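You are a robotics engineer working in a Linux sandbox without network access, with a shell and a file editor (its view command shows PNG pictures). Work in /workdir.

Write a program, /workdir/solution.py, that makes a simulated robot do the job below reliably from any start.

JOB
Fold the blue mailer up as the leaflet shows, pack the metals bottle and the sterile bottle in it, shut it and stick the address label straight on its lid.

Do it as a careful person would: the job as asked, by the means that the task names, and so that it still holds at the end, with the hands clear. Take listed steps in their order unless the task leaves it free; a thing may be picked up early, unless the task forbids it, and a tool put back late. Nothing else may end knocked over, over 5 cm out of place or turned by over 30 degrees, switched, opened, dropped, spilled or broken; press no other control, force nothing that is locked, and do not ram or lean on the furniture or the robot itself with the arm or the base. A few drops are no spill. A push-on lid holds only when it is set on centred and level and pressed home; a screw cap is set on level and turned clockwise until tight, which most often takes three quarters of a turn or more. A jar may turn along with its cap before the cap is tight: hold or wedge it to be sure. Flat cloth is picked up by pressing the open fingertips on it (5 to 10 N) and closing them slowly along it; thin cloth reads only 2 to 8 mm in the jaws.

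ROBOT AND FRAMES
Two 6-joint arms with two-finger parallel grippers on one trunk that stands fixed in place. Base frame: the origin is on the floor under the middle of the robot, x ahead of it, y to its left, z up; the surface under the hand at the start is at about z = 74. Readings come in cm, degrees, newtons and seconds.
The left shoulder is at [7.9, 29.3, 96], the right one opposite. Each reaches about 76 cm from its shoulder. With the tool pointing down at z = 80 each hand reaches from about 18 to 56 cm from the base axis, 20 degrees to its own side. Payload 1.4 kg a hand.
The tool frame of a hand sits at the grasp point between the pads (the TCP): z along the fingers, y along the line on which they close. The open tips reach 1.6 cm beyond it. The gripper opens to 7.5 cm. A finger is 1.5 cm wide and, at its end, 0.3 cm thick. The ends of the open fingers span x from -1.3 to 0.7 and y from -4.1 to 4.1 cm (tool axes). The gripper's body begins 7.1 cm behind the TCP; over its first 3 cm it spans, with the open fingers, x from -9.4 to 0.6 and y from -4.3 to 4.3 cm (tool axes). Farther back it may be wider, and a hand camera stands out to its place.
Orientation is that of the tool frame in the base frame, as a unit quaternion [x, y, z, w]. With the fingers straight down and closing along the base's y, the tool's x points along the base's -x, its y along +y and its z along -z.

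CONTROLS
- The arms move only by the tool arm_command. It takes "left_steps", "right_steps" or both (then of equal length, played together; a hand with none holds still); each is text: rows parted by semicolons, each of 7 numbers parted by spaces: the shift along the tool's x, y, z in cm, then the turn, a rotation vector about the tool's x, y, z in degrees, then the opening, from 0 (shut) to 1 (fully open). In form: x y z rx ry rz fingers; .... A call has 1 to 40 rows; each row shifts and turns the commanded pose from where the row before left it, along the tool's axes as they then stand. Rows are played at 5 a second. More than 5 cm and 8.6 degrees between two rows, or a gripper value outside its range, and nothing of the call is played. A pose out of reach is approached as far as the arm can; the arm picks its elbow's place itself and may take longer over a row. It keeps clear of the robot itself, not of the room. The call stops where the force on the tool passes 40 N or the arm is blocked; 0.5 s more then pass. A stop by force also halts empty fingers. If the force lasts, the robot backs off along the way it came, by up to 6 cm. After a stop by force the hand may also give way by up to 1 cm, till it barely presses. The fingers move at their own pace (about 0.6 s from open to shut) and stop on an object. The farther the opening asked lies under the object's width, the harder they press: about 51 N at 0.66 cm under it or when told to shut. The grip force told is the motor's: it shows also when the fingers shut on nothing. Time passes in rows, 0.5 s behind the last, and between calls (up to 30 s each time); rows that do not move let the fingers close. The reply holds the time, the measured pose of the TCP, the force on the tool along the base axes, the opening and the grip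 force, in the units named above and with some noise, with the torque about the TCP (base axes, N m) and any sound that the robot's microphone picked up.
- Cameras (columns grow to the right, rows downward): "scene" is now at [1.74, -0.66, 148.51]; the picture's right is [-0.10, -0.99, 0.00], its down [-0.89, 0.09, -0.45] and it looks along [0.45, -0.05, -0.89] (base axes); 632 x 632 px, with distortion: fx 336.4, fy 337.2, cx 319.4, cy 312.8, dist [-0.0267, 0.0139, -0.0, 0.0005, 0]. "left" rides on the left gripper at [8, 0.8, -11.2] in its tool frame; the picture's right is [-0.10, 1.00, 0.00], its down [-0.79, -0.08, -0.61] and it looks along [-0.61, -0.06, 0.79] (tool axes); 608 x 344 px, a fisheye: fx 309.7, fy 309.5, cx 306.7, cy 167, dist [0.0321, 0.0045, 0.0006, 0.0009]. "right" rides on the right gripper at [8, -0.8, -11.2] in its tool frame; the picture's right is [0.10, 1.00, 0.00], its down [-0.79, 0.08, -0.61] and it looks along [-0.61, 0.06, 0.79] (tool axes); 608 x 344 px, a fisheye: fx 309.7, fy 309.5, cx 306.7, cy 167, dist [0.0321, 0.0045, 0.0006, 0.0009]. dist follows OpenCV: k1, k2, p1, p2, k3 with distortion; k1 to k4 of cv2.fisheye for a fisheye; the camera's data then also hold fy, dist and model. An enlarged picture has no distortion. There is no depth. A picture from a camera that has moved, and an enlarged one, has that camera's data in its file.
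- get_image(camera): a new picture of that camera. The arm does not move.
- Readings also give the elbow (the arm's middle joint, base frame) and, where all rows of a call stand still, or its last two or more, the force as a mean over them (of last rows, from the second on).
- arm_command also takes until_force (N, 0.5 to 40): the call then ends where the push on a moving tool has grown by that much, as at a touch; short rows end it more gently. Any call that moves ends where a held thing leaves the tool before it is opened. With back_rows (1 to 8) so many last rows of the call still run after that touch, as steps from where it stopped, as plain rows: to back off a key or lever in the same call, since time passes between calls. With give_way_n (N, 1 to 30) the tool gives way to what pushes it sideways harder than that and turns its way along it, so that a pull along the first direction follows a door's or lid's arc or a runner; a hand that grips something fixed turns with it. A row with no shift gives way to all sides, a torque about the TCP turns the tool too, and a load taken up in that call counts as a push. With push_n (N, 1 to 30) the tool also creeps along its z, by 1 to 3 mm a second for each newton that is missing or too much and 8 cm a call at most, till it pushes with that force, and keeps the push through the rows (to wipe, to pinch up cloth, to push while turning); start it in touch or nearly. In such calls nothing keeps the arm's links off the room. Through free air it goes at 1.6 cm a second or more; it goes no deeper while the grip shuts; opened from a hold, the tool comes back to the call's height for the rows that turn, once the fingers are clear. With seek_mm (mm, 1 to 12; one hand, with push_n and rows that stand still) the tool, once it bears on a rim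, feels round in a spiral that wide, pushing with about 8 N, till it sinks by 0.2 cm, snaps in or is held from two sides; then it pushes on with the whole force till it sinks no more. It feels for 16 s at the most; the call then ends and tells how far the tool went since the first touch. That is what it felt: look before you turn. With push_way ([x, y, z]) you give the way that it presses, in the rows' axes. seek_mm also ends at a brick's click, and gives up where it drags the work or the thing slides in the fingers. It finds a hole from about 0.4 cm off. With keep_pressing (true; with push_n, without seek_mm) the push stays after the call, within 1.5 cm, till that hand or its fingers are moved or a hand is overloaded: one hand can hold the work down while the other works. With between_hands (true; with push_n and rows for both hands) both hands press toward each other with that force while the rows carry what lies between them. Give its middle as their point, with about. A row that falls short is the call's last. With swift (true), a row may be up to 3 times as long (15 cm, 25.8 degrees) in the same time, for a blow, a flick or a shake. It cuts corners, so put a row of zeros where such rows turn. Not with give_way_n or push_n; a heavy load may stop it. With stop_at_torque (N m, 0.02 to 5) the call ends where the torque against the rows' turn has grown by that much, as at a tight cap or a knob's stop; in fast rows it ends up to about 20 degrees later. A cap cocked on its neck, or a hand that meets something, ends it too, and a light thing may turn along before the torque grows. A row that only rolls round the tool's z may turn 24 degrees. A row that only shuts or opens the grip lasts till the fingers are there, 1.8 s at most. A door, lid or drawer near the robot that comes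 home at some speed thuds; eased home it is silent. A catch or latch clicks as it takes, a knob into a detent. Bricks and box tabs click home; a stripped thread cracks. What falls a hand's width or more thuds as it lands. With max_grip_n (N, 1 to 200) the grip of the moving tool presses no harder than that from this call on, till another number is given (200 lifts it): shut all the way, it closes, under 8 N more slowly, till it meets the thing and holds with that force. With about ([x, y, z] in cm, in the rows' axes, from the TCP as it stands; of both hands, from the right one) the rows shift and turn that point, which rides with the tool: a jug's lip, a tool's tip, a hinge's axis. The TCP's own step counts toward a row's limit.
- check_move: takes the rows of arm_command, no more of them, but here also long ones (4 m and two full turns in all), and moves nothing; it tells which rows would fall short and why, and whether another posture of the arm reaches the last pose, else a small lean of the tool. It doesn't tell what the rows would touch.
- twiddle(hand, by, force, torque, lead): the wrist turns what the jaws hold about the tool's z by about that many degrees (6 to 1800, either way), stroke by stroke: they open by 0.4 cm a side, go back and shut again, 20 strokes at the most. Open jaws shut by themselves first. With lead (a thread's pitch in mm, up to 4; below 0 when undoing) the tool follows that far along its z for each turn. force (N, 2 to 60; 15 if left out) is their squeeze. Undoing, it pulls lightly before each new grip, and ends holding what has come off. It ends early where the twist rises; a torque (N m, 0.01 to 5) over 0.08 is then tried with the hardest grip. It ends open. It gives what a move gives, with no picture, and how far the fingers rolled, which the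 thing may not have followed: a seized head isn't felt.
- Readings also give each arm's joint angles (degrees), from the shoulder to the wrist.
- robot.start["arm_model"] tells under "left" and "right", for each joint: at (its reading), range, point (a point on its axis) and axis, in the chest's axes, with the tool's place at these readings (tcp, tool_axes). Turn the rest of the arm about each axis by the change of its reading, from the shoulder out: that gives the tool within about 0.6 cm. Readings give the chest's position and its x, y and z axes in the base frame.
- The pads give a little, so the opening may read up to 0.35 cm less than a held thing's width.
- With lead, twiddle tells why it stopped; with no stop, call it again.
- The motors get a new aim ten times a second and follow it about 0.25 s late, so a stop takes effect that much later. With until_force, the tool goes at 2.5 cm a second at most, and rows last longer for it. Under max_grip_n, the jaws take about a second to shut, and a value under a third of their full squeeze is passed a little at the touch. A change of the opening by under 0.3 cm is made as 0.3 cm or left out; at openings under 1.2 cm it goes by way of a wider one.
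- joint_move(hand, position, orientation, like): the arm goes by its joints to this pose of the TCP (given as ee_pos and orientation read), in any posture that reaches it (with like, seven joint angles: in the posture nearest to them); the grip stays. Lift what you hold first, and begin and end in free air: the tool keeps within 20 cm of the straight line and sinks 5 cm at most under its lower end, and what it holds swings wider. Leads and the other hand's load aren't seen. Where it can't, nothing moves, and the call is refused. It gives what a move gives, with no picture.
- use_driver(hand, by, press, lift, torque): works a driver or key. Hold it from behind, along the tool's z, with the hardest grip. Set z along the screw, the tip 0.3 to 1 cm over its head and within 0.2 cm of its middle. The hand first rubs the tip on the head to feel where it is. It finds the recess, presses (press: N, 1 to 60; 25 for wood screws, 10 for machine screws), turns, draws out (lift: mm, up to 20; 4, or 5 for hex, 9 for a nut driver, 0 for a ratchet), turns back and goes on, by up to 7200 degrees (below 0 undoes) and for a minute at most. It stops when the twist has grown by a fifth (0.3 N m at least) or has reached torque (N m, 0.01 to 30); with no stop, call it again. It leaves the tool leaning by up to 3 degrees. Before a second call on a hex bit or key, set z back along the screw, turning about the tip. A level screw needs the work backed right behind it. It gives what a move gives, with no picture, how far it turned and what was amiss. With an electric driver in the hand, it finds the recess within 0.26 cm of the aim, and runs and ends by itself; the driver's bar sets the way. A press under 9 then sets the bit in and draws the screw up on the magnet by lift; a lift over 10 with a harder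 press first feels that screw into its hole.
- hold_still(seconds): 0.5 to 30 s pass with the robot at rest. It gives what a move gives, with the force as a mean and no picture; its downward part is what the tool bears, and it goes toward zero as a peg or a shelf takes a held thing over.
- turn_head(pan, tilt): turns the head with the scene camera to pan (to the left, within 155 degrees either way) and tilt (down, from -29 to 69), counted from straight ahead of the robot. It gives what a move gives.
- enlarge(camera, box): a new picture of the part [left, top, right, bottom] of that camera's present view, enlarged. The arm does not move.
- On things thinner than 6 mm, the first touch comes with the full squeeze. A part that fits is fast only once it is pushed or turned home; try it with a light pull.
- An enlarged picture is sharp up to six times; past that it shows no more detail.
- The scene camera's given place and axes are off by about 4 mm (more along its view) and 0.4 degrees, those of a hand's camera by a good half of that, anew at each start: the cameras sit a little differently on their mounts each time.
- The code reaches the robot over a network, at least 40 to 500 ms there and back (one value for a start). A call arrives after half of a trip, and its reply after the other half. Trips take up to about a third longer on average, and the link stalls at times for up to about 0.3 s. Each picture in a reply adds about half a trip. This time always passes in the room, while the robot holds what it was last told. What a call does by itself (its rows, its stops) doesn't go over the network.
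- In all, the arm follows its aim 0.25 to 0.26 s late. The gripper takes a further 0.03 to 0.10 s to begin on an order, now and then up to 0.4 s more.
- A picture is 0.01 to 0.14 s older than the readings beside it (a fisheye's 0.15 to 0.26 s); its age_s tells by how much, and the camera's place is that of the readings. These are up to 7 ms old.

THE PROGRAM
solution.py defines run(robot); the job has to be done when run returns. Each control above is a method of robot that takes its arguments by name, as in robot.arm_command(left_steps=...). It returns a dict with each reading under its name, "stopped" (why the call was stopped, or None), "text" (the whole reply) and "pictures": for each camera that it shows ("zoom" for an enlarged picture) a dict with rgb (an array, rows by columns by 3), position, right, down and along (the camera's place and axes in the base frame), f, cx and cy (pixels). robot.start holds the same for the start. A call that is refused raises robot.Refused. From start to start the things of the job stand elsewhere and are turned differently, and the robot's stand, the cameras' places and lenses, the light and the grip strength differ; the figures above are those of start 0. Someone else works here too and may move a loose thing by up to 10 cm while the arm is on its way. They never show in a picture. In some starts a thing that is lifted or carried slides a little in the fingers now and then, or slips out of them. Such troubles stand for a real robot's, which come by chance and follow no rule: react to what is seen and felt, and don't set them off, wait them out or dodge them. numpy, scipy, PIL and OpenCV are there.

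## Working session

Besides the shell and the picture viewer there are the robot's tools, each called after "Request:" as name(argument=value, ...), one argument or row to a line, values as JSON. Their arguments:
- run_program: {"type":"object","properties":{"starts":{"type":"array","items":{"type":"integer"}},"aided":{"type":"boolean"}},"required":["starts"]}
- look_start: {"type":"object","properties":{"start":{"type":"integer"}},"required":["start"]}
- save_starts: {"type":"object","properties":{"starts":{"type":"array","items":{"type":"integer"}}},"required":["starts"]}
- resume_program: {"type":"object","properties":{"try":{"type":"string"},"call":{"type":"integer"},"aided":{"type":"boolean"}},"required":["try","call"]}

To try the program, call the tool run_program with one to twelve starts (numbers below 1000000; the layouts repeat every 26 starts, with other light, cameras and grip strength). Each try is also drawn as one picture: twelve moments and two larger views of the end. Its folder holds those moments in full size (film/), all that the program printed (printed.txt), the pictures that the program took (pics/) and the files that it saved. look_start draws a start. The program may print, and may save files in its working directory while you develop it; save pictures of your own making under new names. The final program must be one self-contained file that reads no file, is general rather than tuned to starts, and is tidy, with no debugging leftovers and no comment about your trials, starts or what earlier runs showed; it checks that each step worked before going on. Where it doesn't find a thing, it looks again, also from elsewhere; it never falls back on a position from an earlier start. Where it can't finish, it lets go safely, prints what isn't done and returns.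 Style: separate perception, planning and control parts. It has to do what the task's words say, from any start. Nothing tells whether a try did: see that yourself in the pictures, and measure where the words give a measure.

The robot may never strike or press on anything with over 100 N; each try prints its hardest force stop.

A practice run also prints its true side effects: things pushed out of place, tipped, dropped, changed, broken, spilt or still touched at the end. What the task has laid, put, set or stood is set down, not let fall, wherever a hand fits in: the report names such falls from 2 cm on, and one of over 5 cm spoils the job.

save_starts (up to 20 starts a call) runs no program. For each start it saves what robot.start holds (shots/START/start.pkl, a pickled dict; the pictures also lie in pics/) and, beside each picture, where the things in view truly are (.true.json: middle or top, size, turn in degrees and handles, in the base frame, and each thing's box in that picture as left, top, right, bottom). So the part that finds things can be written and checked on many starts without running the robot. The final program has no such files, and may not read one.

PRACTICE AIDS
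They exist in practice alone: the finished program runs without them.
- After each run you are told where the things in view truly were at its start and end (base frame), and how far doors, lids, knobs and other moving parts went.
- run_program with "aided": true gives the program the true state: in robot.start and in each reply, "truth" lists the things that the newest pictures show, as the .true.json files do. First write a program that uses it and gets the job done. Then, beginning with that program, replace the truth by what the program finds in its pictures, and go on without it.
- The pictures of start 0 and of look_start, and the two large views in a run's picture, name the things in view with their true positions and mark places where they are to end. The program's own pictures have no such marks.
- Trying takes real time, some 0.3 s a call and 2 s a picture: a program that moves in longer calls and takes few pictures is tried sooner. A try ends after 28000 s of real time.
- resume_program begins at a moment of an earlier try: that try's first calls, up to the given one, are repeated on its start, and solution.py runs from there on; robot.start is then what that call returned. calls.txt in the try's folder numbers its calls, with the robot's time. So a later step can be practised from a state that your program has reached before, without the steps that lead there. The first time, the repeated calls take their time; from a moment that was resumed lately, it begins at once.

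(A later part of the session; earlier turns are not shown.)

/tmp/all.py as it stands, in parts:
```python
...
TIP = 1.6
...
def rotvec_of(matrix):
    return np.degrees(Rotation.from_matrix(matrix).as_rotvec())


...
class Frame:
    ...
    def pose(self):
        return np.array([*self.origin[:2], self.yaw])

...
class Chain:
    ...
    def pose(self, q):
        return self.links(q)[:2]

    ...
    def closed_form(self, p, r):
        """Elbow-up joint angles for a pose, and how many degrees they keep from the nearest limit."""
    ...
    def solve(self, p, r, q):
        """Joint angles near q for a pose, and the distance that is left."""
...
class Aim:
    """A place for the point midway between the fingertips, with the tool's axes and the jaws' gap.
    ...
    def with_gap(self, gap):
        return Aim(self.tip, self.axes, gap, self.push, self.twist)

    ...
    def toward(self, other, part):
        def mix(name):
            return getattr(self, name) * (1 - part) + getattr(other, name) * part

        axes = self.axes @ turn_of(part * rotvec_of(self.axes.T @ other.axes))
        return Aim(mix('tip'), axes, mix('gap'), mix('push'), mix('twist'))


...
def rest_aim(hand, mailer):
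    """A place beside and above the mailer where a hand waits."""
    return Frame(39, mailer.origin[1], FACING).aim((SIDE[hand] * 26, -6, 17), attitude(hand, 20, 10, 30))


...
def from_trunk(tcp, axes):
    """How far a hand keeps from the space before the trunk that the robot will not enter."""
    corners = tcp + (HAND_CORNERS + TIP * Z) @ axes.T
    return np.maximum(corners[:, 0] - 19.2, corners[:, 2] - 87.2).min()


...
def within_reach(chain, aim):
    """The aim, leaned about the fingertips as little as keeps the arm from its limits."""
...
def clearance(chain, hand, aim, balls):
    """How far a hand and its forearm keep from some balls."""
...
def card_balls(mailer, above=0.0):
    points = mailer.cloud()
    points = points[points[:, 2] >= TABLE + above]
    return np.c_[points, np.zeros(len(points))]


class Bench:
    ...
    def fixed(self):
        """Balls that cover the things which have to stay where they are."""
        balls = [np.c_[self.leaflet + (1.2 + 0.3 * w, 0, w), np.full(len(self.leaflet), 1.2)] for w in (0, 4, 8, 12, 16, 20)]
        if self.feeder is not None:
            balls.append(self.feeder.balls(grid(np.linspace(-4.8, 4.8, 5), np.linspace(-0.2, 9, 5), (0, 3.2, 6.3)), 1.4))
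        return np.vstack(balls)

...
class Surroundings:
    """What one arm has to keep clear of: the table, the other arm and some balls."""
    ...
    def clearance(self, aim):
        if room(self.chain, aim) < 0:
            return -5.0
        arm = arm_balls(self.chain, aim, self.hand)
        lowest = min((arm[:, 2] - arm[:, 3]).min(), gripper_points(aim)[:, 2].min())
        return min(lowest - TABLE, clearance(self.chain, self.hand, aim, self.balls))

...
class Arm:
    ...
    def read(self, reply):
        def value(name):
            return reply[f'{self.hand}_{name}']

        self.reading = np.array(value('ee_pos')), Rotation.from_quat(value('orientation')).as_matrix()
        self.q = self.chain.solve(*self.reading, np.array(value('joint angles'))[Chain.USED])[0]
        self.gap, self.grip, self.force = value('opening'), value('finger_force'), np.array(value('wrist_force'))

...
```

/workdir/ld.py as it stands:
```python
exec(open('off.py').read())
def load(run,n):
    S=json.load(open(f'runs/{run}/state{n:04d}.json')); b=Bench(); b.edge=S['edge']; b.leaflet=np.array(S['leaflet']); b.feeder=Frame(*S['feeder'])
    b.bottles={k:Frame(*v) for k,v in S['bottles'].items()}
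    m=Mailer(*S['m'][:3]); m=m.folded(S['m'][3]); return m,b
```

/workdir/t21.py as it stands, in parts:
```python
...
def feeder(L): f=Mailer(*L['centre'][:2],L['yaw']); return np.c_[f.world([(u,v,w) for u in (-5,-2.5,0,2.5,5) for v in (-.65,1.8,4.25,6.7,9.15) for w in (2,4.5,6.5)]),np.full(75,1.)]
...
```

```bash
cd /workdir && sed -n 640,800p p/30_planning.py
```

```text
# ---- Bottles and label ----

def bottle_grip(bottle, hand, lean, end=0.0, askew=0.0, tilt=0.0):
    """Open jaws about a lying bottle, leaning toward one of its ends; they may be askew and tilted across it."""
    axes = rot(Z, end + askew) @ rot(Y, tilt) @ attitude(hand, 0, lean)
    return bottle.aim(np.array([0, 0.3 if end else -0.7, 2.1 + 2.5 * abs(sin(tilt))]) + TIP * axes[:, 2], axes, 7.0)


class Carry:
    """How a hand takes a bottle to a goal: the grip, and the way as shifts from the goal, each with the hand's least lean."""

    def __init__(self, hand, grip, goal, way):
        self.hand, self.grip, self.goal, self.way = hand, grip, goal, way

    def taking(self, bottle):
        aim = bottle_grip(bottle, self.hand, *self.grip)
        return [aim.but(-9 * aim.axes[:, 2]), aim.but(2 * Z - 2.5 * aim.axes[:, 2]), aim]

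    def setting(self):
        lean, end, _, tilt = self.grip
        return [bottle_grip(self.goal, self.hand, max(lean, least), end).but(shift + 2.5 * abs(sin(tilt)) * Z, gap=0)
                for shift, least in self.way]


def plan_carry(chain, hand, bottle, goals, leans, balls):
    """The plainest grip with which a bottle can be taken to the first possible of some goals; None if there is none.

    Each goal is a frame for the bottle with the way that leads to it.
    """
    grips = sorted(itertools.product(leans, (0, 180), (0, -15, 15, -30, 30), (0, -12, 12, -24, 24)),
                   key=lambda grip: abs(grip[0] - leans[0]) / 3 + abs(grip[2]) + 2 * abs(grip[3]))

    def in_reach(aims):
        return all(room(chain, aim) > SPARE for aim in aims)

    for grip in grips:
        taking = Carry(hand, grip, None, None).taking(bottle)
        if in_reach(taking) and all(clearance(chain, hand, aim, balls) > 0.6 for aim in taking):
            for goal, way in goals:
                carry = Carry(hand, grip, goal, way)
                if in_reach(carry.setting()):
                    return carry
    return None


LOWERING = (4.3, 0.8, 0)


def spots_aside(hand, bottle, bench, others, card, suits):
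    """Goals for a bottle that are clear of some points of card and that suit it, the best first."""
    spots = grid(np.arange(max(33, bench.edge + 7), 56, 3), -SIDE[hand] * np.arange(36, 53, 4), [TABLE])
    spots = [spot for spot in spots if distance([spot], others) > 7 and cdist([spot], card).min() > 7]
    spots.sort(key=lambda spot: abs(spot[0] - 44) / 2 - abs(spot[1]) + 0.1 * np.linalg.norm(spot - bottle.origin))
    frames = (Frame(*spot[:2], yaw) for spot in spots for yaw in (-90, 90, -60, 120, -120, 60))
    return [(frame, [(height * Z, 0) for height in LOWERING]) for frame in itertools.islice(filter(suits, frames), 24)]


def spots_inside(mailer, hand, u):
    """Goals for a bottle in the mailer, either way round.

    The way leads over the side wall, before the lid's wing; the hand leans back to pass the tuck flap.
    """
    side = SIDE[hand]
    way = [(side * 20 - u, -5, 4.3, 0), (side * 15 - u, -5, 6.6, 0), (0, -4.6, 6.8, 0),
           (0, -0.4, 6.8, 49), (0, 0, 3, 49), (0, 0, CARD, 0)]
    return [(Frame(*mailer.world((u, 0.3, 0))[:2], mailer.yaw + turn), [(mailer.way(*shift), lean) for *shift, lean in way])
            for turn in (0, 180)]


def is_inside(mailer, bottle):
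    u, v, _ = mailer.local(bottle.origin)
    return mailer.angles['front'] > 70 and abs(u) < 8 and abs(v) < 4


ASIDE_LEANS = (15, 0, 30, 45)
PACKING_LEANS = (40, 34)
SLOT = 2.9


def packing_needs(mailer, hand):
    return [aim for u in (-SLOT, SLOT)
            for aim in Carry(hand, (PACKING_LEANS[0], 0, 0, 0), *spots_inside(mailer, hand, u)[0]).setting()[::2]]


class LabelGrip:
    """A pinch on the label's free end by its faces, with the hand's camera on its outer side.

    The jaws lie in a plane through that end, which rises toward the hand by the pitch and is twisted about the
    label's length. In this plane the fingers are turned by the heading.
    """

    DEPTH = 1.4
    DROOP = 6.0

    def __init__(self, hand, heading, pitch, twist=0.0):
        side = SIDE[hand]
        self.hand, self.heading, self.pitch = hand, heading, pitch
        self.along = rot(X, -pitch) @ Y
        self.axes = (rot(X, -pitch) @ rot(Y, side * twist) @ rot(Z, side * heading)
                     @ np.column_stack([side * X, -side * Z, Y]))

    def at(self, frame, place, gap=0.0):
        """The aim that has the lower fingertip at a place; the frame's v runs along the label from its free end."""
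        return by_finger(frame, np.asarray(place, float) - 0.15 * self.along, self.axes, gap, -Z)

    def taking(self, label):
        under = np.array([0, -4, FEEDER_TOP]) + self.DEPTH * self.along
        held = np.array([0, -1.65, FEEDER_TOP]) - (2.35 - self.DEPTH) * self.along
        return [self.at(label, under - (0, 3, 0.1), 3.6), self.at(label, under - (0, 0.1, 0.1), 3.6),
                self.at(label, (under + held) / 2 + (0, 0, 0.1), 1.7), self.at(label, held)]

    def peeling(self, label):
        return [self.at(label, (0, self.DEPTH - 4 + 0.45 * rise, FEEDER_TOP + rise)) for rise in (1, 6, 9)]

    def hovering(self, place):
        """Where the label's middle hangs at the first aim for laying it: its frame, its height and its slope."""
        slope = self.pitch + self.DROOP
        middle = np.array([0, 4, LID_TOP + 4]) - (8 - self.DEPTH) * self.along + (4 - self.DEPTH) * rot(X, -slope) @ Y
        return Frame(*place.world(middle)[:2], place.yaw), middle[2], slope

    def laying(self, place):
        """Aims that set the label's far edge on the lid and then lower the held end."""
        edge, free = np.array([0, 4, LID_TOP]), 8 - self.DEPTH
        touch = edge - free * self.along
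        down = [edge - free * rot(X, -slope) @ Y + (0, 0.005 * (self.pitch - slope), 0) for slope in np.linspace(self.pitch, 5, 5)[1:]]
        return [self.at(place, point) for point in [touch + 4 * Z, touch + 0.6 * Z, touch, *down]]

    def leaving(self, place):
        """Aims that open the jaws, draw the lower finger from under the label and lift the hand."""
        return [self.at(place, (0, v, LID_TOP + w), 2.2) for v, w in ((-2.6, 0.5), (-6.2, 0.5), (-6.4, 6))]


def label_grip(chain, hand, label):
    """The plainest grip with which a hand can take the label off its feeder."""
    def cost(angles):
        grip = LabelGrip(hand, *angles)
        aims = grip.taking(label)[:2] + grip.peeling(label)[-1:]
        strain = max(0, 10 - min(room(chain, aim) for aim in aims))
        return strain ** 2 + np.linalg.norm((np.array(angles) - (-10, 35, 0)) * (1, 0.6, 1.5))

    return LabelGrip(hand, *min(grid(range(-40, 31, 5), range(15, 61, 5), range(-20, 31, 5)), key=cost))


def label_place(mailer):
    return Frame(*mailer.world(LABEL_PLACE * X)[:2], mailer.yaw)


def laying_needs(mailer, grip):
    other = OTHER[grip.hand]
    place = label_place(mailer)
    return {grip.hand: grip.laying(place)[::3] + grip.leaving(place)[1:], other: [on_label(mailer, other, v) for v in (3.2, -3.2)]}


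LABEL_APPROACH = [(2, 1, 7), (0, 0, 1)]


def on_label(mailer, hand, v):
    """Nearly shut fingertips on the middle line of the label's place."""
    axes = attitude(hand, 22, 0, 90)
    return mailer.aim((LABEL_PLACE, v, LID_TOP + standoff(axes, Z)), axes, 0.6)
```

```bash
cd /workdir && cat > t70.py <<'E'
exec(open('ld.py').read())
m,b=load('130_start124',566)
ch=CH['right']; print(ch.limits)
p,r=ch.pose(np.array([71,70,49,81,158,9.])); a=Aim(p+TIP*r[:,2],r,2.2)
p,r=CH['left'].pose(np.array([34,37,95,34,70,-61.])); o=Aim(p+TIP*r[:,2],r,.6)
end=within_reach(ch,rest_aim('right',m).with_gap(2.2))
balls=np.vstack([card_balls(m,.6),b.fixed()])
S=Surroundings(ch,'right',CH['left'],o,balls)
route,lack=S.route(a,end); print(lack, b.feeder.pose, m.pose)
for x in [a]+route: print(x.tip,*ch.closed_form(x.tcp,x.axes),round(S.clearance(x),1),round(from_trunk(x.tcp,x.axes),1))
q=ch.closed_form(a.tcp,a.axes)[0]; last=a
for x in route:
    n=int(np.ceil(max(np.linalg.norm(x.tcp-last.tcp)/3.5,np.linalg.norm(rotvec_of(last.axes.T@x.axes))/7.5,1)))
    for i in range(n):
        y=last.toward(x,(i+1)/n); q=ch.solve(y.tcp,y.axes,q)[0]; print('  ',q,ch.closed_form(y.tcp,y.axes)[0],round(from_trunk(y.tcp,y.axes),1))
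    last=x
E
python3 t70.py
```

```text
[[-148.  173.]
 [ -88.  118.]
 [   2.  175.]
 [ -88.   88.]
 [   2.  178.]
 [-118.  118.]]
2.213638560477676 [ 39.9 -44.  284.5] [ 40.8   6.3 -94.6]
[35.4  4.3 85.9] [ 71.  70.  49.  81. 158.   9.] 6.972101344622843 1.7 4.1
[30.4 -8.7 97.9] [ 71.8  27.   98.2  76.7 157.7  11. ] 11.295246781310311 1.9 7.8
[ 30.  -10.6  97.8] [ 65.8  26.   90.1  83.9 142.6  12.2] 4.0621700539369385 2.1 10.3
[ 29.6 -12.4  97.6] [ 58.2  21.8  87.6  84.4 128.5   9.2] 3.590251790886498 0.3 12.9
[ 29.2 -14.2  97.5] [ 49.5  15.   90.   81.2 115.    4.9] 6.8306652891935755 3.1 15.5
[ 28.8 -16.   97.3] [ 39.5   6.5  96.3  75.6 101.6  -0.4] 12.370096986065192 6.1 17.7
[ 28.4 -17.9  97.2] [ 28.1  -3.  105.   69.1  87.9  -6.7] 18.933016049462253 8.5 18.4
[ 28.  -19.7  97. ] [ 15.2 -12.3 114.7  62.7  73.3 -14.4] 25.27900149815457 13.6 16.7
[ 33.  -19.7  91. ] [ 12.6   0.  117.4  48.4  72.6 -17. ] 39.58076613187339 12.0 12.6
   [ 71.1  61.   62.3  77.  158.    9.3] [ 71.1  61.   62.3  77.  158.    9.3] 3.3
   [ 71.2  53.3  72.4  74.8 157.9   9.5] [ 71.2  53.3  72.4  74.9 157.9   9.5] 2.9
   [ 71.3  46.3  80.6  73.9 157.9   9.8] [ 71.3  46.3  80.5  74.  157.9   9.8] 4.4
   [ 71.5  39.6  87.5  74.  157.8  10.2] [ 71.5  39.6  87.4  74.1 157.8  10.2] 4.9
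   [ 71.6  33.2  93.3  75.  157.8  10.6] [ 71.6  33.2  93.3  75.  157.8  10.6] 6.5
   [ 71.8  27.   98.2  76.7 157.7  11. ] [ 71.8  27.   98.2  76.7 157.7  11. ] 7.8
   [ 70.1  26.6  95.3  79.6 152.6  11.9] [ 70.1  26.6  95.3  79.6 152.6  11.9] 8.6
   [ 68.   26.3  92.6  81.9 147.6  12.2] [ 68.   26.3  92.6  81.9 147.6  12.2] 9.5
   [ 65.8  26.   90.1  83.9 142.6  12.2] [ 65.8  26.   90.1  83.9 142.6  12.2] 10.3
   [ 63.5  24.5  89.2  84.  137.9  11.2] [ 63.5  24.5  89.2  84.  137.9  11.2] 11.2
   [ 61.   23.1  88.3  84.2 133.2  10.2] [ 61.   23.1  88.3  84.2 133.2  10.2] 12.0
   [ 58.2  21.8  87.6  84.4 128.5   9.2] [ 58.2  21.8  87.6  84.4 128.5   9.2] 12.9
   [ 55.5  19.4  88.4  83.2 124.1   7.8] [ 55.5  19.4  88.4  83.2 124.1   7.7] 13.8
   [ 52.6  17.1  89.2  82.1 119.6   6.3] [ 52.6  17.1  89.2  82.1 119.6   6.3] 14.7
   [ 49.5  15.   90.   81.2 115.    4.9] [ 49.5  15.   90.   81.2 115.    4.9] 15.5
   [ 46.4  12.   92.2  79.1 110.7   3.1] [ 46.4  12.   92.2  79.1 110.7   3.1] 16.4
   [ 43.1   9.1  94.3  77.3 106.3   1.4] [ 43.1   9.1  94.3  77.2 106.3   1.4] 17.2
   [ 39.5   6.5  96.3  75.6 101.6  -0.4] [ 39.5   6.5  96.3  75.6 101.6  -0.4] 17.7
   [36.   3.  99.4 73.2 97.3 -2.4] [36.   3.  99.4 73.1 97.3 -2.4] 18.0
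   [ 32.2  -0.2 102.3  71.   92.8  -4.5] [ 32.2  -0.2 102.3  70.9  92.8  -4.5] 18.3
   [ 28.1  -3.  105.   69.1  87.9  -6.7] [ 28.1  -3.  105.   69.1  87.9  -6.7] 18.4
   [ 22.1  -8.2 110.1  65.5  81.  -10.3] [ 22.1  -8.2 110.1  65.5  81.  -10.3] 17.6
   [ 15.2 -12.3 114.6  62.7  73.3 -14.4] [ 15.2 -12.3 114.7  62.7  73.3 -14.4] 16.7
   [ 14.2  -8.6 116.1  57.8  73.  -15.4] [ 14.2  -8.6 116.2  57.8  73.  -15.4] 14.7
   [ 13.3  -4.5 117.   53.   72.8 -16.3] [ 13.3  -4.5 117.1  53.   72.8 -16.3] 12.7
   [ 12.6   0.  117.4  48.4  72.6 -17.1] [ 12.6   0.  117.4  48.4  72.6 -17. ] 12.6
```

```bash
cd /workdir && grep -n -B14 -A22 "was not gripped" runs/130_start121/log.txt | grep -v "^[0-9]*-       aim" | cut -c1-200 | head -40; grep -n -B14 -A22 "was not gripped" runs/130_start133/log.txt | grep -v "^[0-9]*-       aim" | cut -c1-200 | head -40
```

```text
545-   329  R[18.9 -2.6 11.7]0.0/40 <45 F[-1. -0. -2.] | [ 0.3 -0.2] 0 back=74? front=79 LBE=76? LFE=79? LW=19? RBE=78 RFE=82
547-   330  | [ 0.3 -0.2] 0 back=74? front=79? LBE=76? LFE=79 LW=19 RBE=78? RFE=82
549- look#331 (42.4 -3.2 -86)d[0.2 0.4]+0 ov0.95 front=79?(85) back=74? RFE=82(78) RBE=78?
550-   done #331 t0 cpu6
551-== 5 rolling the side walls
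552-   332  L[-31.8 -12.3  10. ]6.9/0 <-21 F[-0. -1.  1.] | [ 0.3 -0.2] 0 back=74? front=79? LBE=76? LFE=79 LW=19? RBE=78 RFE=82
554-   335  L[-35.  -13.7   1.8]6.9/0 <-21 F[-0. -0.  2.] | [ 0.3 -0.2] 0 back=74? front=79? LBE=76? LFE=79 LW=19? RBE=78 RFE=82
556-   336  L[-35.3 -14.2   1.9]4.0/16 <-22 F[0. 1. 4.] | [ 0.3 -0.2] 0 back=74? front=79? LBE=76? LFE=79 LW=19? RBE=78 RFE=82
558:  !carry#331-336: the sterile bottle was not gripped
559:  !set_aside#331-336: the sterile bottle was not gripped
560-   337  L[-35.1 -14.3   2.4]3.6/51 <-21 F[ 1.  3. -1.] | [ 0.3 -0.2] 0 back=74? front=79? LBE=76? LFE=79 LW=19? RBE=78 RFE=82
562-   338  L[-35.  -14.4   2.5]5.1/0 <-21 F[ 1. -1. -2.] | [ 0.3 -0.2] 0 back=74? front=79? LBE=76? LFE=79 LW=19? RBE=78 RFE=82
564-   339  L[-33.6 -13.7   9. ]5.1/0 <-21 F[-1.  1. -2.] | [ 0.3 -0.2] 0 back=74? front=79? LBE=76? LFE=79 LW=19? RBE=78 RFE=82
566-   340  | [ 0.3 -0.2] 0 back=74 front=79 LBE=76? LFE=79? LW=19? RBE=78 RFE=82
568-   341  | [ 0.3 -0.2] 0 back=74? front=79? LBE=76? LFE=79? LW=19? RBE=78? RFE=82?
570- find#344 sterile [ 26.  31. -59.] d [-0.1  0.2] 1
571-   345  R[ 4.4 -5.2  9.3]4.5/0 <28 F[ 1. -1. -2.] | [ 0.3 -0.2] 0 back=74 front=79 LBE=76? LFE=79 LW=19? RBE=78 RFE=82
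573-   347  R[ 4.5 -5.2  2.7]4.5/0 <28 F[-1. -1.  1.] | [ 0.3 -0.2] 0 back=74 front=79 LBE=76 LFE=79 LW=19? RBE=78 RFE=82
575-   348  R[ 4.4 -5.5  2.8]0.2/56 <28 F[ 1. -4.  1.] | [ 0.1 -0.5] 0 back=75 front=91 LBE=76 LFE=78 LW=19? RBE=77 RFE=82
577-   349  L[-23.   -0.1   6.5]0.0/43 <58 F[-1. -1. -0.] R[ 4.4 -5.5  2.8]0.2/56 <28 F[ 1. -3.  1.] | [ 0.2 -0.4] 0 back=75 front=91 LBE=76? LFE=78 LW=19? RBE=77 RFE=82
579-   350  L[-23.    0.3   1.6]0.0/43 <58 F[-1. -3.  3.] R[ 4.4 -5.5  2.8]0.2/56 <28 F[ 0. -4.  1.] | [ 0.2 -0.4] 0 back=75 front=91 LBE=76? LFE=78 LW=19? RBE=77 RFE=82
581-   351  L[-23.    0.4   1.6]0.0/43 <58 F[ 0. -2.  2.] R[ 5.1 -5.3  3.7]0.2/56 <37 F[-1.  3. -1.] | [ 0.5 -0.3] 0 back=75 front=90 LBE=76? LFE=78 LW=19? RBE=77 RFE=82 RO=6
525-   313  L[-20.1  -0.7  11.5]7.5/0 <38 F[ 1. -0. -2.] | [-0.6  0.5] 0 back=88? front=83? LBE=-5 LFE=-16 LW=5 RBE=-12? RFE=-16
527-   314  | [-0.6  0.5] 0 back=88? front=83? LBE=-5? LFE=-16 LW=5 RBE=-12 RFE=-16
529- look#315 (41.5 4.1 -95)d[-0.6 -0.5]-0 ov0.96 back=88? LBE=-5? LW=5 RBE=-12
530-   done #315 t0 cpu29
531-== 4 turning the ears in
532-   316  L[-15.1 -14.4   9.9]7.2/0 <1 F[-1.  2.  0.] | [-0.6  0.5] 0 back=88? front=83 LBE=-5? LFE=-16 LW=5 RBE=-12? RFE=-16
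534-   319  L[-15.2 -10.2   1.8]7.2/0 <2 F[ 1. -1.  2.] | [-0.6  0.5] 0 back=88? front=83 LBE=-5 LFE=-16 LW=5 RBE=-12? RFE=-16
536-   320  L[-15.1 -10.4   1.7]4.0/15 <1 F[-0. -2.  2.] | [-0.6  0.5] 0 back=88? front=83 LBE=-5 LFE=-16 LW=5 RBE=-12? RFE=-16
538:  !carry#315-320: the metals bottle was not gripped
539:  !set_aside#315-320: the metals bottle was not gripped
540-   321  L[-15.2 -10.3   2.2]3.6/46 <1 F[ 1. -1.  4.] | [-0.6  0.5] 0 back=88? front=83 LBE=-5 LFE=-16 LW=5 RBE=-12? RFE=-16
542-   322  L[-15.3 -10.4   2.3]5.1/0 <1 F[ 2. -0. -3.] | [-0.6  0.5] 0 back=88? front=83 LBE=-5 LFE=-16 LW=5 RBE=-12? RFE=-16
544-   323  L[-15.4 -12.2   8.6]5.1/0 <1 F[-2.  1. -2.] | [-0.6  0.5] 0 back=88? front=83 LBE=-5 LFE=-16 LW=5 RBE=-12? RFE=-16
546-   324  | [-0.6  0.5] 0 back=88 front=83 LBE=-5? LFE=-16? LW=5? RBE=-12 RFE=-16
548-   325  | [-0.6  0.5] 0 back=88? front=83? LBE=-5? LFE=-16 LW=5? RBE=-12? RFE=-16?
550- find#328 metals  [ 32.  21. -38.] d [-0.8 -0.4] 2
551-   329  L[-15.3 -13.4   9.6]7.2/0 <-1 F[-1.  0.  2.] | [-0.6  0.5] 0 back=88 front=83 LBE=-5 LFE=-16 LW=5 RBE=-12? RFE=-16
553-   332  L[-15.3 -10.3   1.3]7.2/0 <-1 F[-0. -0.  3.] | [-0.6  0.5] 0 back=88 front=83 LBE=-5 LFE=-16 LW=5 RBE=-12? RFE=-16
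555-   333  L[-15.3 -10.1   1.2]3.7/15 <-1 F[-1.  1.  4.] | [-0.6  0.5] 0 back=88 front=83 LBE=-5 LFE=-16 LW=5 RBE=-12? RFE=-16
557-   334  L[-15.4 -10.5   5.3]3.4/15 <-1 F[-2.  1. -3.] | [-0.6  0.5] 0 back=88 front=83 LBE=-5 LFE=-16 LW=5 RBE=-12? RFE=-16
559-   335  L[-46.9 -13.4   5.3]3.4/15 <-1 F[ 3. -1.  0.] | [-0.6  0.5] 0 back=88? front=83? LBE=-5 LFE=-16 LW=5 RBE=-12? RFE=-16?
561-   337  L[-47.  -13.3   1.9]3.4/15 <-2 F[-1.  0.  2.] | [-0.6  0.5] 0 back=88? front=83? LBE=-5 LFE=-16 LW=5 RBE=-12? RFE=-16?
```

```bash
cd /workdir && for s in 122 127 144; do grep -B9 -A4 -E "STOP (20|32|48) " runs/130_start$s/log.txt | cut -c1-170 | head -48; echo; done; sed -n 240,362p p/30_planning.py
```

```text
   17  L[-11.1  -7.2   1.3]0.0/43 <-21 F[-2. -1. 13.] R[ 7.5 12.9  1.1]0.0/43 <8 F[ 1. -2. 12.] | [0.1 0.4] 0
       aim [-10.5  -7.    0.5] push [ 0.  0. -9.] q [  7.  57.  70.  35.  70. -53.] lag [ 0.1  0.5  0.7 -0.1 -0.3  0.1] trim [0. 0. 0. 0. 0. 0.] off 7.5 11 5
       aim [ 7.5 13.3  0.5] push [ 0.  0. -9.] q [ 51.  41. 103.  10.  87. -11.] lag [-0.   0.7  0.1 -0.   0.2  0.3] trim [0. 0. 0. 0. 0. 0.] off 6.8 11 5
   18  L[-11.   -7.1   1.4]0.0/43 <-21 F[ 4. -0.  6.] R[ 7.5 13.   1.1]0.0/43 <8 F[-1.  0.  4.] | [0.1 0.4] 0
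       aim [-11.1  -7.2   1.3] push [ 0.  0. -9.] q [  7.  57.  70.  35.  71. -53.] lag [-0.1  0.3  0.2 -0.4 -0.3 -0.2] trim [0. 0. 0. 0. 0. 0.] off 3.1 5 2
       aim [ 7.5 12.9  1.1] push [ 0.  0. -9.] q [ 51.  41. 103.  10.  87. -11.] lag [-0.2  0.   0.2 -0.2  0.  -0.1] trim [0. 0. 0. 0. 0. 0.] off 3.7 7 2
   19  L[-11.1  -7.2   1.4]0.0/43 <-21 F[-5. -1. 12.] R[ 7.5 12.9  1.1]0.0/43 <8 F[-1. -4.  4.] | [0.1 0.4] 0
       aim [-11.   -7.1   1.4] push [ 0.  0. -9.] q [  7.  57.  70.  35.  71. -53.] lag [ 0.1 -0.1  0.   0.2 -0.1  0.1] trim [0. 0. 0. 0. 0. 0.] off 6.7 10 2
       aim [ 7.5 13.   1.1] push [ 0.  0. -9.] q [ 51.  41. 103.  10.  87. -11.] lag [ 0.1  0.1 -0.1  0.1 -0.1  0.1] trim [0. 0. 0. 0. 0. 0.] off 4.8 8 2
  STOP 20 stopped in row 39 (left hand): the force on the tool passed its limit at 40 N (the readings are from after the
   20  L[11.3  1.3  1.5]0.0/0 <-19 F[-0. -0.  0.] R[-12.2  16.5   0.7]0.0/43 <10 F[-5. -3.  2.] | [3.  6.6] 75
       aim [13.2  7.8  1.4] push [ 1.1  4.4 -9. ] q [ 17.  19. 140.   3.  72. -43.] lag [14.6 -1.9  4.3 -6.9  6.2 14.2] trim [0. 0. 0. 0. 0. 0.] off 6.0 8 40
       aim [-13.2  14.3   1.1] push [-2. -4. -9.] q [ 29.  57.  73.  25.  78. -32.] lag [  0.8   7.2 -15.8  10.   -0.    1.3] trim [0. 0. 0. 0. 0. 0.] off 2.8 3 40
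  !slide#12-20: stopped in row 39 (left hand): the force on the tool passed its limit at 40 N (t

   17  L[-2.1 -7.3  1.3]0.0/45 <-27 F[-1. -0. 14.] R[-4.5 15.9  1. ]0.0/45 <-10 F[-1.  1. 16.] | [-0.   0.6] 0
       aim [-1.5 -7.   0.5] push [ 0.  0. -9.] q [ 27.  49.  88.  20.  77. -34.] lag [-0.1  0.6  0.5  0.1 -0.   0.4] trim [0. 0. 0. 0. 0. 0.] off 7.3 11 5
       aim [-4.5 16.2  0.5] push [ 0.  0. -9.] q [ 35.  22. 139.  -4.  80. -27.] lag [-0.2  0.9  0.  -0.3 -0.   0.3] trim [0. 0. 0. 0. 0. 0.] off 5.1 9 5
   18  L[-2.  -7.4  1.4]0.0/45 <-27 F[-1.  1.  9.] R[-4.5 15.9  1. ]0.0/45 <-11 F[ 1. -3.  6.] | [-0.   0.6] 0
       aim [-2.1 -7.3  1.3] push [ 0.  0. -9.] q [ 27.  49.  88.  20.  77. -34.] lag [ 0.2  0.3 -0.1 -0.  -0.   0.2] trim [0. 0. 0. 0. 0. 0.] off 4.1 7 2
       aim [-4.5 15.9  1. ] push [ 0.  0. -9.] q [ 34.  22. 139.  -4.  80. -27.] lag [ 0.1  0.1 -0.  -0.1  0.1  0.3] trim [0. 0. 0. 0. 0. 0.] off 3.8 7 2
   19  L[-2.  -7.3  1.4]0.0/46 <-27 F[ 1.  1. 10.] R[-4.5 15.9  1. ]0.0/46 <-10 F[-1. -3.  7.] | [-0.   0.6] 0
       aim [-2.  -7.4  1.4] push [ 0.  0. -9.] q [ 27.  49.  88.  20.  77. -33.] lag [-0.2 -0.   0.1 -0.1 -0.1 -0.2] trim [0. 0. 0. 0. 0. 0.] off 5.8 10 2
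       aim [-4.5 15.9  1. ] push [ 0.  0. -9.] q [ 35.  22. 139.  -4.  80. -27.] lag [-0.2  0.1 -0.  -0.  -0.4 -0.1] trim [0. 0. 0. 0. 0. 0.] off 3.9 7 2
  STOP 20 stopped in row 36 (right hand): the force on the tool passed its limit at 40 N (the readings are from after th
   20  L[11.2 -2.6  1.6]0.0/45 <-26 F[1. 1. 5.] R[-12.8  -4.3   0.8]0.0/0 <-9 F[0. 1. 2.] | [5.2 0.2] 57
       aim [11.  -0.1  1.4] push [-0.   4.5 -9. ] q [ 25.  26. 129.   4.  77. -35.] lag [ 3.2 -0.9  2.6 -2.  -0.2  3. ] trim [0. 0. 0. 0. 0. 0.] off 7.1 11 40
       aim [-11.1  -7.7   1. ] push [ 1.8 -4.1 -9. ] q [ 26.  58.  71.  28.  77. -34.] lag [  2.    8.6 -17.9   9.   -0.2   2.1] trim [0. 0. 0. 0. 0. 0.] off 5.4 4 40
  !slide#12-20: stopped in row 36 (right hand): the force on the tool passed its limit at 40 N (

   29  L[-16.5  -0.8   0.9]0.0/41 <17 F[ 1.  1. 12.] R[ 7.3 -0.9  0.8]0.0/44 <26 F[-1. -0. 10.] | [1.2 1.1] 0
       aim [-16.5  -1.2   0.5] push [ 0.  0. -9.] q [ 26.  34. 117.   7.  77. -35.] lag [ 0.   0.4  0.1  0.2 -0.2  0.3] trim [0. 0. 0. 0. 0. 0.] off 5.8 10 5
       aim [ 7.5 -1.2  0.5] push [ 0.  0. -9.] q [ 30.  23. 138.  -3.  79. -30.] lag [ 0.1  0.3  0.5 -0.5 -0.3  0.4] trim [0. 0. 0. 0. 0. 0.] off 4.8 8 5
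   30  L[-16.4  -0.8   0.9]0.0/42 <17 F[-0. -2.  8.] R[ 7.4 -0.9  0.8]0.0/44 <26 F[-1. -0.  7.] | [1.2 1.1] 0
       aim [-16.5  -0.8   0.9] push [ 0.  0. -9.] q [ 26.  34. 116.   7.  76. -35.] lag [-0.2  0.   0.1  0.1  0.3  0.1] trim [0. 0. 0. 0. 0. 0.] off 2.6 5 2
       aim [ 7.3 -0.9  0.8] push [ 0.  0. -9.] q [ 30.  23. 138.  -3.  79. -31.] lag [ 0.   0.  -0.  -0.   0.1  0.2] trim [0. 0. 0. 0. 0. 0.] off 2.8 6 2
   31  L[-16.4  -0.8   0.9]0.0/42 <17 F[1. 0. 6.] R[ 7.4 -0.9  0.8]0.0/44 <26 F[-1. -1.  6.] | [1.2 1.1] 0
       aim [-16.4  -0.8   0.9] push [ 0.  0. -9.] q [ 26.  34. 116.   7.  77. -35.] lag [ 0.1 -0.   0.2 -0.2 -0.   0. ] trim [0. 0. 0. 0. 0. 0.] off 2.6 5 2
       aim [ 7.4 -0.9  0.8] push [ 0.  0. -9.] q [ 30.  23. 138.  -3.  79. -30.] lag [ 0.1  0.1  0.  -0.  -0.2 -0.1] trim [0. 0. 0. 0. 0. 0.] off 2.9 6 2
  STOP 32 stopped in row 8 (left hand): the force on the tool passed its limit at 40 N (the readings are from after the 
   32  L[-14.5  -7.9   1. ]0.0/0 <17 F[-2. -1.  3.] R[ 9.2 -2.9  0.6]0.0/44 <26 F[ 0. -0.  4.] | [ 2.1 -1.4] 8
       aim [-14.1 -12.6   0.9] push [ 0.5 -4.5 -9. ] q [ 31.  24. 135.  -1.  78. -30.] lag [ 2.7 -5.9 10.4 -3.9  1.   2.8] trim [0. 0. 0. 0. 0. 0.] off 10.8 14 14
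       aim [ 7.1 -1.2  0.8] push [-3.8  2.4 -9. ] q [ 30.  20. 142.  -4.  78. -30.] lag [ 0.5  3.2 -5.7  1.3  0.9  0.3] trim [0. 0. 0. 0. 0. 0.] off 3.5 3 14
  !slide#24-32: stopped in row 8 (left hand): the force on the tool passed its limit at 40 N (th
--
   45  L[-16.3  -1.3   0.9]0.0/44 <20 F[ 1. -2. 16.] R[ 7.6 -1.1  0.8]0.0/44 <25 F[-1.  0. 13.] | [1.3 0.9] 0
       aim [-16.5  -1.2   0.5] push [ 0.  0. -9.] q [ 29.  27. 129.   2.  78. -32.] lag [-0.2  0.6  0.6 -1.7  0.2  0.2] trim [0. 0. 0. 0. 0. 0.] off 5.1 8 5
       aim [ 7.5 -1.2  0.5] push [ 0.  0. -9.] q [ 31.  20. 142.  -4.  79. -29.] lag [ 0.2  0.7  0.2 -1.  -0.   0.5] trim [0. 0. 0. 0. 0. 0.] off 4.3 8 5
   46  L[-16.2  -1.5   0.9]0.0/44 <20 F[-3.  0.  5.] R[ 7.6 -1.1  0.7]0.0/44 <25 F[-1. -1.  7.] | [1.3 0.9] 0
       aim [-16.3  -1.3   0.9] push [ 0.  0. -9.] q [ 29.  27. 129.   2.  77. -31.] lag [-0.3  0.1  0.  -0.2  0.2 -0.3] trim [0. 0. 0. 0. 0. 0.] off 2.6 5 2
       aim [ 7.6 -1.1  0.8] push [ 0.  0. -9.] q [ 32.  20. 142.  -5.  79. -29.] lag [-0.  -0.  -0.1  0.1 -0.1  0.1] trim [0. 0. 0. 0. 0. 0.] off 2.6 5 2
   47  L[-16.3  -1.4   0.9]0.0/44 <19 F[ 2. -1.  4.] R[ 7.6 -1.2  0.8]0.0/44 <25 F[-3. -0.  5.] | [1.3 0.9] 0
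       aim [-16.2  -1.5   0.9] push [ 0.  0. -9.] q [ 29.  27. 129.   3.  77. -31.] lag [ 0.2 -0.1  0.3 -0.2 -0.1  0.1] trim [0. 0. 0. 0. 0. 0.] off 2.2 4 2
       aim [ 7.6 -1.1  0.7] push [ 0.  0. -9.] q [ 31.  20. 142.  -4.  79. -30.] lag [ 0.1  0.1  0.1 -0.3  0.   0.1] trim [0. 0. 0. 0. 0. 0.] off 2.7 5 2
  STOP 48 stopped in row 11 (left hand): the force on the tool passed its limit at 40 N (the readings are from after the
   48  L[-16.5  -7.1   1. ]0.0/22 <19 F[-1. -1.  2.] R[6.5 0.3 0.6]0.0/44 <25 F[ 0. -1.  2.] | [-0.5  0.8] 13
       aim [-16.6  -6.9   0.9] push [ 0.3 -4.5 -9. ] q [ 32.  19. 143.  -2.  79. -28.] lag [-0.2  0.   0.8 -1.9  0.  -0.4] trim [0. 0. 0. 0. 0. 0.] off 6.5 11 11
       aim [6.4 0.1 0.7] push [-3.1  3.3 -9. ] q [ 31.  23. 138.  -5.  79. -30.] lag [ 0.1 -0.2 -0.4  1.  -0.4  0.6] trim [0. 0. 0. 0. 0. 0.] off 0.9 1 11
  !slide#40-48: stopped in row 11 (left hand): the force on the tool passed its limit at 40 N (t



# ---- Sliding the mailer ----

MIDDLE = np.array([0, 4.0, 0])
PRESS_SPOTS = np.array([spot for spot in grid(np.arange(-16.5, 17, 3), np.arange(-7, 23, 2.9))
                        if (panel_at(spot + 2.7 * np.array([(cos(a), sin(a)) for a in range(15, 360, 30)])) >= 0).sum() > 10])


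def in_the_way(chains, bottle, card, needs):
    """Whether a bottle is too near to some points of card, or to the aims that the hands need."""
    balls = bottle_balls(bottle)
    return distance(card, balls) < 1.0 or any(clearance(chains[hand], hand, aim, balls) < 1.5
                                              for hand, aims in needs.items() for aim in aims)


def dragging(aims, press):
    """Aims for fingertips that press on card and drag it along, with the force that this takes."""
    return [aim.but(push=0.5 * press * (aim.tip - before.tip) / max(0.3, np.linalg.norm(aim.tip - before.tip)) - press * Z)
            for before, aim in zip(aims, aims[1:])]


def straight_path(start, middle, turn):
    """Poses of the mailer on a straight slide that takes its middle to a point and turns it about that."""
    first = start.world(MIDDLE)
    count = int(max(np.linalg.norm(middle - first) / 2, abs(turn) / 8)) + 1
    return [start.moved(*(first + part * (middle - first) - rot(Z, start.yaw + part * turn) @ MIDDLE)[:2], start.yaw + part * turn)
            for part in np.linspace(0, 1, count + 1)]


def turning_path(start, goal, bench):
    """Poses of the flat blank on a short way to a goal that keeps it on the table and clear of what stands there."""
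    rim = np.c_[np.vstack([points[::4] for points in SCATTER.values()]), np.zeros(sum(len(p[::4]) for p in SCATTER.values()))]
    fixed, loose = bench.fixed(), bench.loose()
    fixed = fixed[fixed[:, 2] < TABLE + 1]
    end, turn = goal.world(MIDDLE), wrap(goal.yaw - start.yaw)
    turns = [turn] + [turn - np.copysign(360, turn)] * bool(abs(turn) > 110)
    paths = [straight_path(start, end, turn) for turn in turns]
    for turn, via, share in itertools.product(turns, grid(range(34, 55, 4), range(-6, 23, 4), [TABLE]), (0, 0.5, 1)):
        first = straight_path(start, via, share * turn)
        paths.append(first + straight_path(first[-1], end, (1 - share) * turn)[1:])

    def cost(path):
        cards = [pose.world(rim) for pose in path]
        return len(path) + 3 * (distance(np.vstack(cards[::2]), loose) < 1.5) + sum(
            3 * max(0, 1.5 - distance(card, fixed)) + 2 * max(0, bench.edge + 10 - pose.world(MIDDLE)[0])
            for pose, card in zip(path, cards))

    least, best = np.inf, None
    for path in sorted(paths, key=len):
        total = cost(path) if len(path) < least else np.inf
        if total < least:
            least, best = total, path
    return best


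def turning_stroke(chains, path, bench):
    """Aims with which a fingertip of each hand, pressed on the flat blank, takes it farthest along a path."""
    places = np.array([pose.world(np.c_[PRESS_SPOTS, np.full(len(PRESS_SPOTS), CARD + 0.35)]) for pose in path])
    axes, fixed = {hand: rot(Z, FACING) @ attitude(hand, 22, 15, 60) for hand in HANDS}, bench.fixed()

    def steps(hand, tips):
        def fits(aim):
            return (aim.tip[0] > bench.edge + 1.5 and room(chains[hand], aim) > 8
                    and clearance(chains[hand], hand, aim, fixed) > 1)
        return len(list(itertools.takewhile(fits, (Aim(tip, axes[hand], 0) for tip in tips))))

    left, right = (np.array([steps(hand, tips) for tips in places.transpose(1, 0, 2)]) for hand in HANDS)
    abreast = np.cumprod(places[:, :, None, 1] - places[:, None, :, 1] > 12, axis=0).sum(0)
    span = cdist(PRESS_SPOTS, PRESS_SPOTS)
    counts = np.minimum(np.minimum(left[:, None], right), abreast) * (span > 17)
    pair = np.unravel_index((counts - abs(span - 24) / 20).argmax(), counts.shape)
    if counts[pair] < 2:
        raise Trouble('the hands cannot get at the blank to turn it')
    return {hand: [Aim(tip, axes[hand], 0) for tip in places[:counts[pair], spot]] for hand, spot in zip(HANDS, pair)}


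PIN_APPROACH = [(0, -3, 10), (0, -0.5, 4), (0, 0, 1)]
OPEN_APPROACH = [(4, -1, 11), (0, 0, 1)]
TIPPED_APPROACH = [(0, 2.5, 15), (0, 2.2, 5), (0, 0.7, 2.5), (0, 0, 1)]


def base_pin(mailer, hand, out=4.6, gap=5.5, lean=0.0, forward=28.0):
    """Fingertips standing on the base, clear of raised walls."""
    axes = across(hand, lean, forward)
    return mailer.aim((SIDE[hand] * out, -0.5, CARD + standoff(axes, Z)), axes, gap)


def at_side_wall(mailer, hand, off=0.0, force=0.0):
    """Shut fingers so far off the outside of a side wall, or pressing on it."""
    return mailer.aim((SIDE[hand] * (9.9 + off), 0, 2.4), across(hand, 25, 20), 0, -SIDE[hand] * force * X)


def on_front_wall(mailer, hand, gap=0.0, tilt=0.0):
    """Jaws astride the front wall; a tilt lifts the mailer's far end, about the crease on the hand's own side."""
    pivot, turn = SIDE[hand] * 9.58 * X, rot(Y, SIDE[hand] * tilt)
    return mailer.aim(pivot + turn @ ((SIDE[hand] * 4.5, -5.3, 2.7) - pivot), turn @ attitude(hand, 28, 0, 90), gap)


def towing_hand(chains, path, balls):
    """The hand that best takes the mailer along a path by its front wall."""
    def ease(hand):
        aims = [on_front_wall(pose, hand) for pose in path]
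        return min(min(room(chains[hand], aim), 6 * clearance(chains[hand], hand, aim, balls)) for aim in aims)
    angles = path[0].angles
    return max(HANDS, key=lambda hand: ease(hand) - 20 * (angles[hand + ' outer'] > 30 and angles[hand + ' top'] < 80))


def sliding_stroke(path):
    """Aims with which fingertips, pressed on the base, take the mailer along a path."""
    if abs(path[-1].yaw - path[0].yaw) < 1:
        hand = 'left' if path[0].origin[1] + path[-1].origin[1] > 0 else 'right'
        return {hand: [flat_pin(0, 0, 2, 22)(pose, hand) for pose in path]}
    return {hand: [base_pin(pose, hand, 6.0, 0, 13, 14) for pose in path] for hand in HANDS}


def flat_pin(u, v, gap, lean, heading=0.0):
    """Gives the function that stands two fingertips on a flat panel; u is counted toward the hand's own side."""
    def pin(mailer, hand):
        axes = rot(Z, -SIDE[hand] * heading) @ attitude(hand, lean, 0, 90)
        return mailer.aim((SIDE[hand] * u, v, CARD + standoff(axes, Z)), axes, gap)
    return pin
```

```bash
cd /workdir && sed -n 1,130p p/10_geometry.py; sed -n 330,400p p/10_geometry.py
```

```text
"""Folds a roll-end mailer, packs two bottles in it, shuts it and labels it.

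The file has five parts: geometry and models, perception, planning, control, and the job itself.
Lengths are in cm, angles in degrees and forces in N. Places on the mailer are (u, v, w): u runs along the
base to its right end, v from the front wall to the lid, and w upward.
"""
import contextlib
import dataclasses
import functools
import itertools

import cv2
import numpy as np
from scipy.ndimage import map_coordinates
from scipy.optimize import least_squares
from scipy.spatial.distance import cdist
from scipy.spatial.transform import Rotation

# ======================================================================================================
# Geometry and models
# ======================================================================================================

X, Y, Z = np.eye(3)
TABLE = 74.0
HANDS = ('left', 'right')
SIDE = {'left': -1, 'right': 1}
OTHER = {'left': 'right', 'right': 'left'}
TIP = 1.6
JAW = 7.5


class Trouble(Exception):
    """A step did not work."""


def unit(v):
    v = np.asarray(v, float)
    return v / np.linalg.norm(v)


def sin(degrees):
    return np.sin(np.radians(degrees))


def cos(degrees):
    return np.cos(np.radians(degrees))


def wrap(degrees, period=360.0):
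    return (degrees + period / 2) % period - period / 2


def rot(axis, degrees):
    x, y, z = unit(axis)
    k = np.array([[0, -z, y], [z, 0, -x], [-y, x, 0]])
    return np.eye(3) + sin(degrees) * k + (1 - cos(degrees)) * k @ k


def turn_of(rotvec):
    return Rotation.from_rotvec(np.radians(rotvec)).as_matrix()


def rotvec_of(matrix):
    return np.degrees(Rotation.from_matrix(matrix).as_rotvec())


def angle_about(axis, a, b):
    """The signed angle that turns a to b, seen along the axis."""
    return np.degrees(np.arctan2(axis @ np.cross(a, b), a @ b - (a @ axis) * (b @ axis)))


def attitude(hand, inward=0.0, forward=0.0, roll=0.0):
    """Tool axes in (u, v, w), mirrored for the two hands.

    With all angles zero the fingers point down, the jaws close along u and the camera faces the robot. Roll
    turns the camera to the hand's outer side; then the fingers swing toward the middle and toward the lid.
    """
    side = SIDE[hand]
    down = np.column_stack([-Y, -X, -Z])
    return rot(X, forward) @ rot(Y, side * inward) @ rot(Z, side * roll) @ down


def _mirrored(half):
    return half + [(-u, v) for u, v in half[::-1]]


def _panel_table():
    """Name -> (parent, a point of the crease, the flat direction away from the crease, outline).

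    The base and the back wall have no parent: the blank rests on the crease between them, and may tip about it.
    """
    notch = [(-1.1, -10.3), (-.75, -9.5), (0, -9.2), (.75, -9.5), (1.1, -10.3)]
    tuck = [(8.35, 20.64), (8.35, 22.9), (8.15, 23.8), (7.7, 24.5), (7.0, 24.95), (6.1, 25.1)]
    table = {
        'base': (None, (0, 5.3), (0, -1), _mirrored([(9.58, -5.3), (9.58, 5.3)])),
        'front': ('base', (0, -5.3), (0, -1), notch + _mirrored([(9.4, -10.3), (9.4, -5.3)])),
        'back': (None, (0, 5.3), (0, 1), _mirrored([(9.4, 5.3), (9.4, 10.3)])),
        'lid': ('back', (0, 10.3), (0, 1), _mirrored([(8.78, 10.3), (8.78, 20.64)])),
        'tuck': ('lid', (0, 20.64), (0, 1), _mirrored(tuck)),
    }
    ear = [(9.35, 5.45), (13.9, 5.45), (14.3, 5.9), (14.3, 8.6), (11.8, 10.05), (9.35, 10.15)]
    wing = [(8.76, 10.4), (10, 10.85), (11.5, 12.4), (12.95, 14.9), (12.95, 18.7), (8.76, 20.2)]
    for hand, s in SIDE.items():
        parts = {
            'front ear': ('front', 9.35, [(u, -v) for u, v in ear]),
            'back ear': ('back', 9.35, ear),
            'outer': ('base', 9.58, [(9.58, -5.4), (14.58, -5.4), (14.58, 5.4), (9.58, 5.4)]),
            'top': (hand + ' outer', 14.58, [(14.58, -5.1), (15.06, -5.1), (15.06, 5.1), (14.58, 5.1)]),
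            'inner': (hand + ' top', 15.06, [(15.06, -5.1), (19.97, -4.8), (19.97, 4.8), (15.06, 5.1)]),
            'wing': ('lid', 8.76, wing),
        }
        for name, (parent, crease, outline) in parts.items():
            table[hand + ' ' + name] = (parent, (s * crease, 0), (s, 0), [(s * u, v) for u, v in outline])
    return table


def _scatter(outline, step=1.0):
    """Points all over a flat outline."""
    corners = np.array(outline, np.float32)
    inside = [point for point in itertools.product(*map(np.arange, corners.min(0) + step / 2, corners.max(0), (step, step)))
              if cv2.pointPolygonTest(corners, tuple(map(float, point)), False) > 0]
    rim = [np.linspace(a, b, int(np.linalg.norm(b - a) / step) + 2) for a, b in zip(corners, np.roll(corners, -1, 0))]
    return np.vstack(rim + inside)


def _flat_picture():
    picture = np.full((800, 900), -1, np.int16)
    for number, panel in enumerate(PANELS.values()):
        cv2.fillPoly(picture, [np.round((np.array(panel[3]) + (22, 12)) * 20).astype(np.int32)], number)
    return picture
        torque = np.zeros(6)
        for joint, mass, centre in masses:
            arms = (centre - points[:joint + 1]) / 100
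            torque[:joint + 1] += 9.81 * mass * (arms[:, 0] * axes[:joint + 1, 1] - arms[:, 1] * axes[:joint + 1, 0])
        return torque

    def solve(self, p, r, q):
        """Joint angles near q for a pose, and the distance that is left."""
        weight = np.array([1, 1, 1, 15, 15, 15.0])
        for _ in range(30):
            at, axes, jac = self.jacobian(q)
            error = np.r_[p - at, np.radians(rotvec_of(r @ axes.T))] * weight
            if np.abs(error).max() < 2e-3:
                break
            jac = jac * weight[:, None]
            step = np.degrees(np.linalg.solve(jac.T @ jac + 0.05 * np.eye(6), jac.T @ error))
            q = np.clip(q + step * min(1, 25 / np.abs(step).max()), *self.limits.T)
        return q, np.linalg.norm(error)


class Errors:
    """How an arm's true joint angles and camera mount differ from what is read.

    The 27 values are, for each joint, an offset, a give under load and half the backlash; then a shift and a
    turn of the camera on its mount; and last a shift of the whole arm.
    """

    USUAL = np.r_[np.zeros(6), 0, .13, .2, .5, .8, 0, -.15, -.08, -.03, -.05, -.03, -.08, np.zeros(9)]
    USUAL_LOAD = np.array([0, 11, 5.4, .5, 0, 0])
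    SPREAD = np.r_[.7, .8, 1.2, 3, 2, 2.5, 1e-3, .015, .025, .15, .15, 1e-3, [.03] * 6, [.2] * 3, [.25] * 3, 1.5, 1.5, .8]

    def __init__(self, values=USUAL):
        self.values = np.array(values, float)
        self.offset, self.give, self.backlash, mount = self.values[:24].reshape(4, 6)
        self.shift, self.turn, self.base = mount[:3], turn_of(mount[3:]), self.values[24:]

    def slack(self, load, sense):
        return self.offset + self.give * (load - self.USUAL_LOAD) + self.backlash * sense


class Aim:
    """A place for the point midway between the fingertips, with the tool's axes and the jaws' gap.

    The tool is to exert the force push and, about that point, the torque twist (N cm).
    """

    def __init__(self, tip, axes, gap=None, push=(0, 0, 0), twist=(0, 0, 0)):
        self.tip, self.axes, self.gap = np.asarray(tip, float), axes, gap
        self.push, self.twist = np.asarray(push, float), np.asarray(twist, float)

    @property
    def tcp(self):
        return self.tip - TIP * self.axes[:, 2]

    def but(self, shift=(0, 0, 0), gap=None, push=(0, 0, 0)):
        """This aim, shifted, and with no force unless one is given."""
        return Aim(self.tip + shift, self.axes, self.gap if gap is None else gap, push)

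    def with_gap(self, gap):
        return Aim(self.tip, self.axes, gap, self.push, self.twist)

    def against(self, other):
        """This aim, with the force and the torque that balance some of the push of another; friction bears the rest."""
        return Aim(self.tip, self.axes, self.gap, -0.4 * other.push, 0.4 * np.cross(self.tip - other.tip, other.push))

    def toward(self, other, part):
        def mix(name):
            return getattr(self, name) * (1 - part) + getattr(other, name) * part

        axes = self.axes @ turn_of(part * rotvec_of(self.axes.T @ other.axes))
        return Aim(mix('tip'), axes, mix('gap'), mix('push'), mix('twist'))
```

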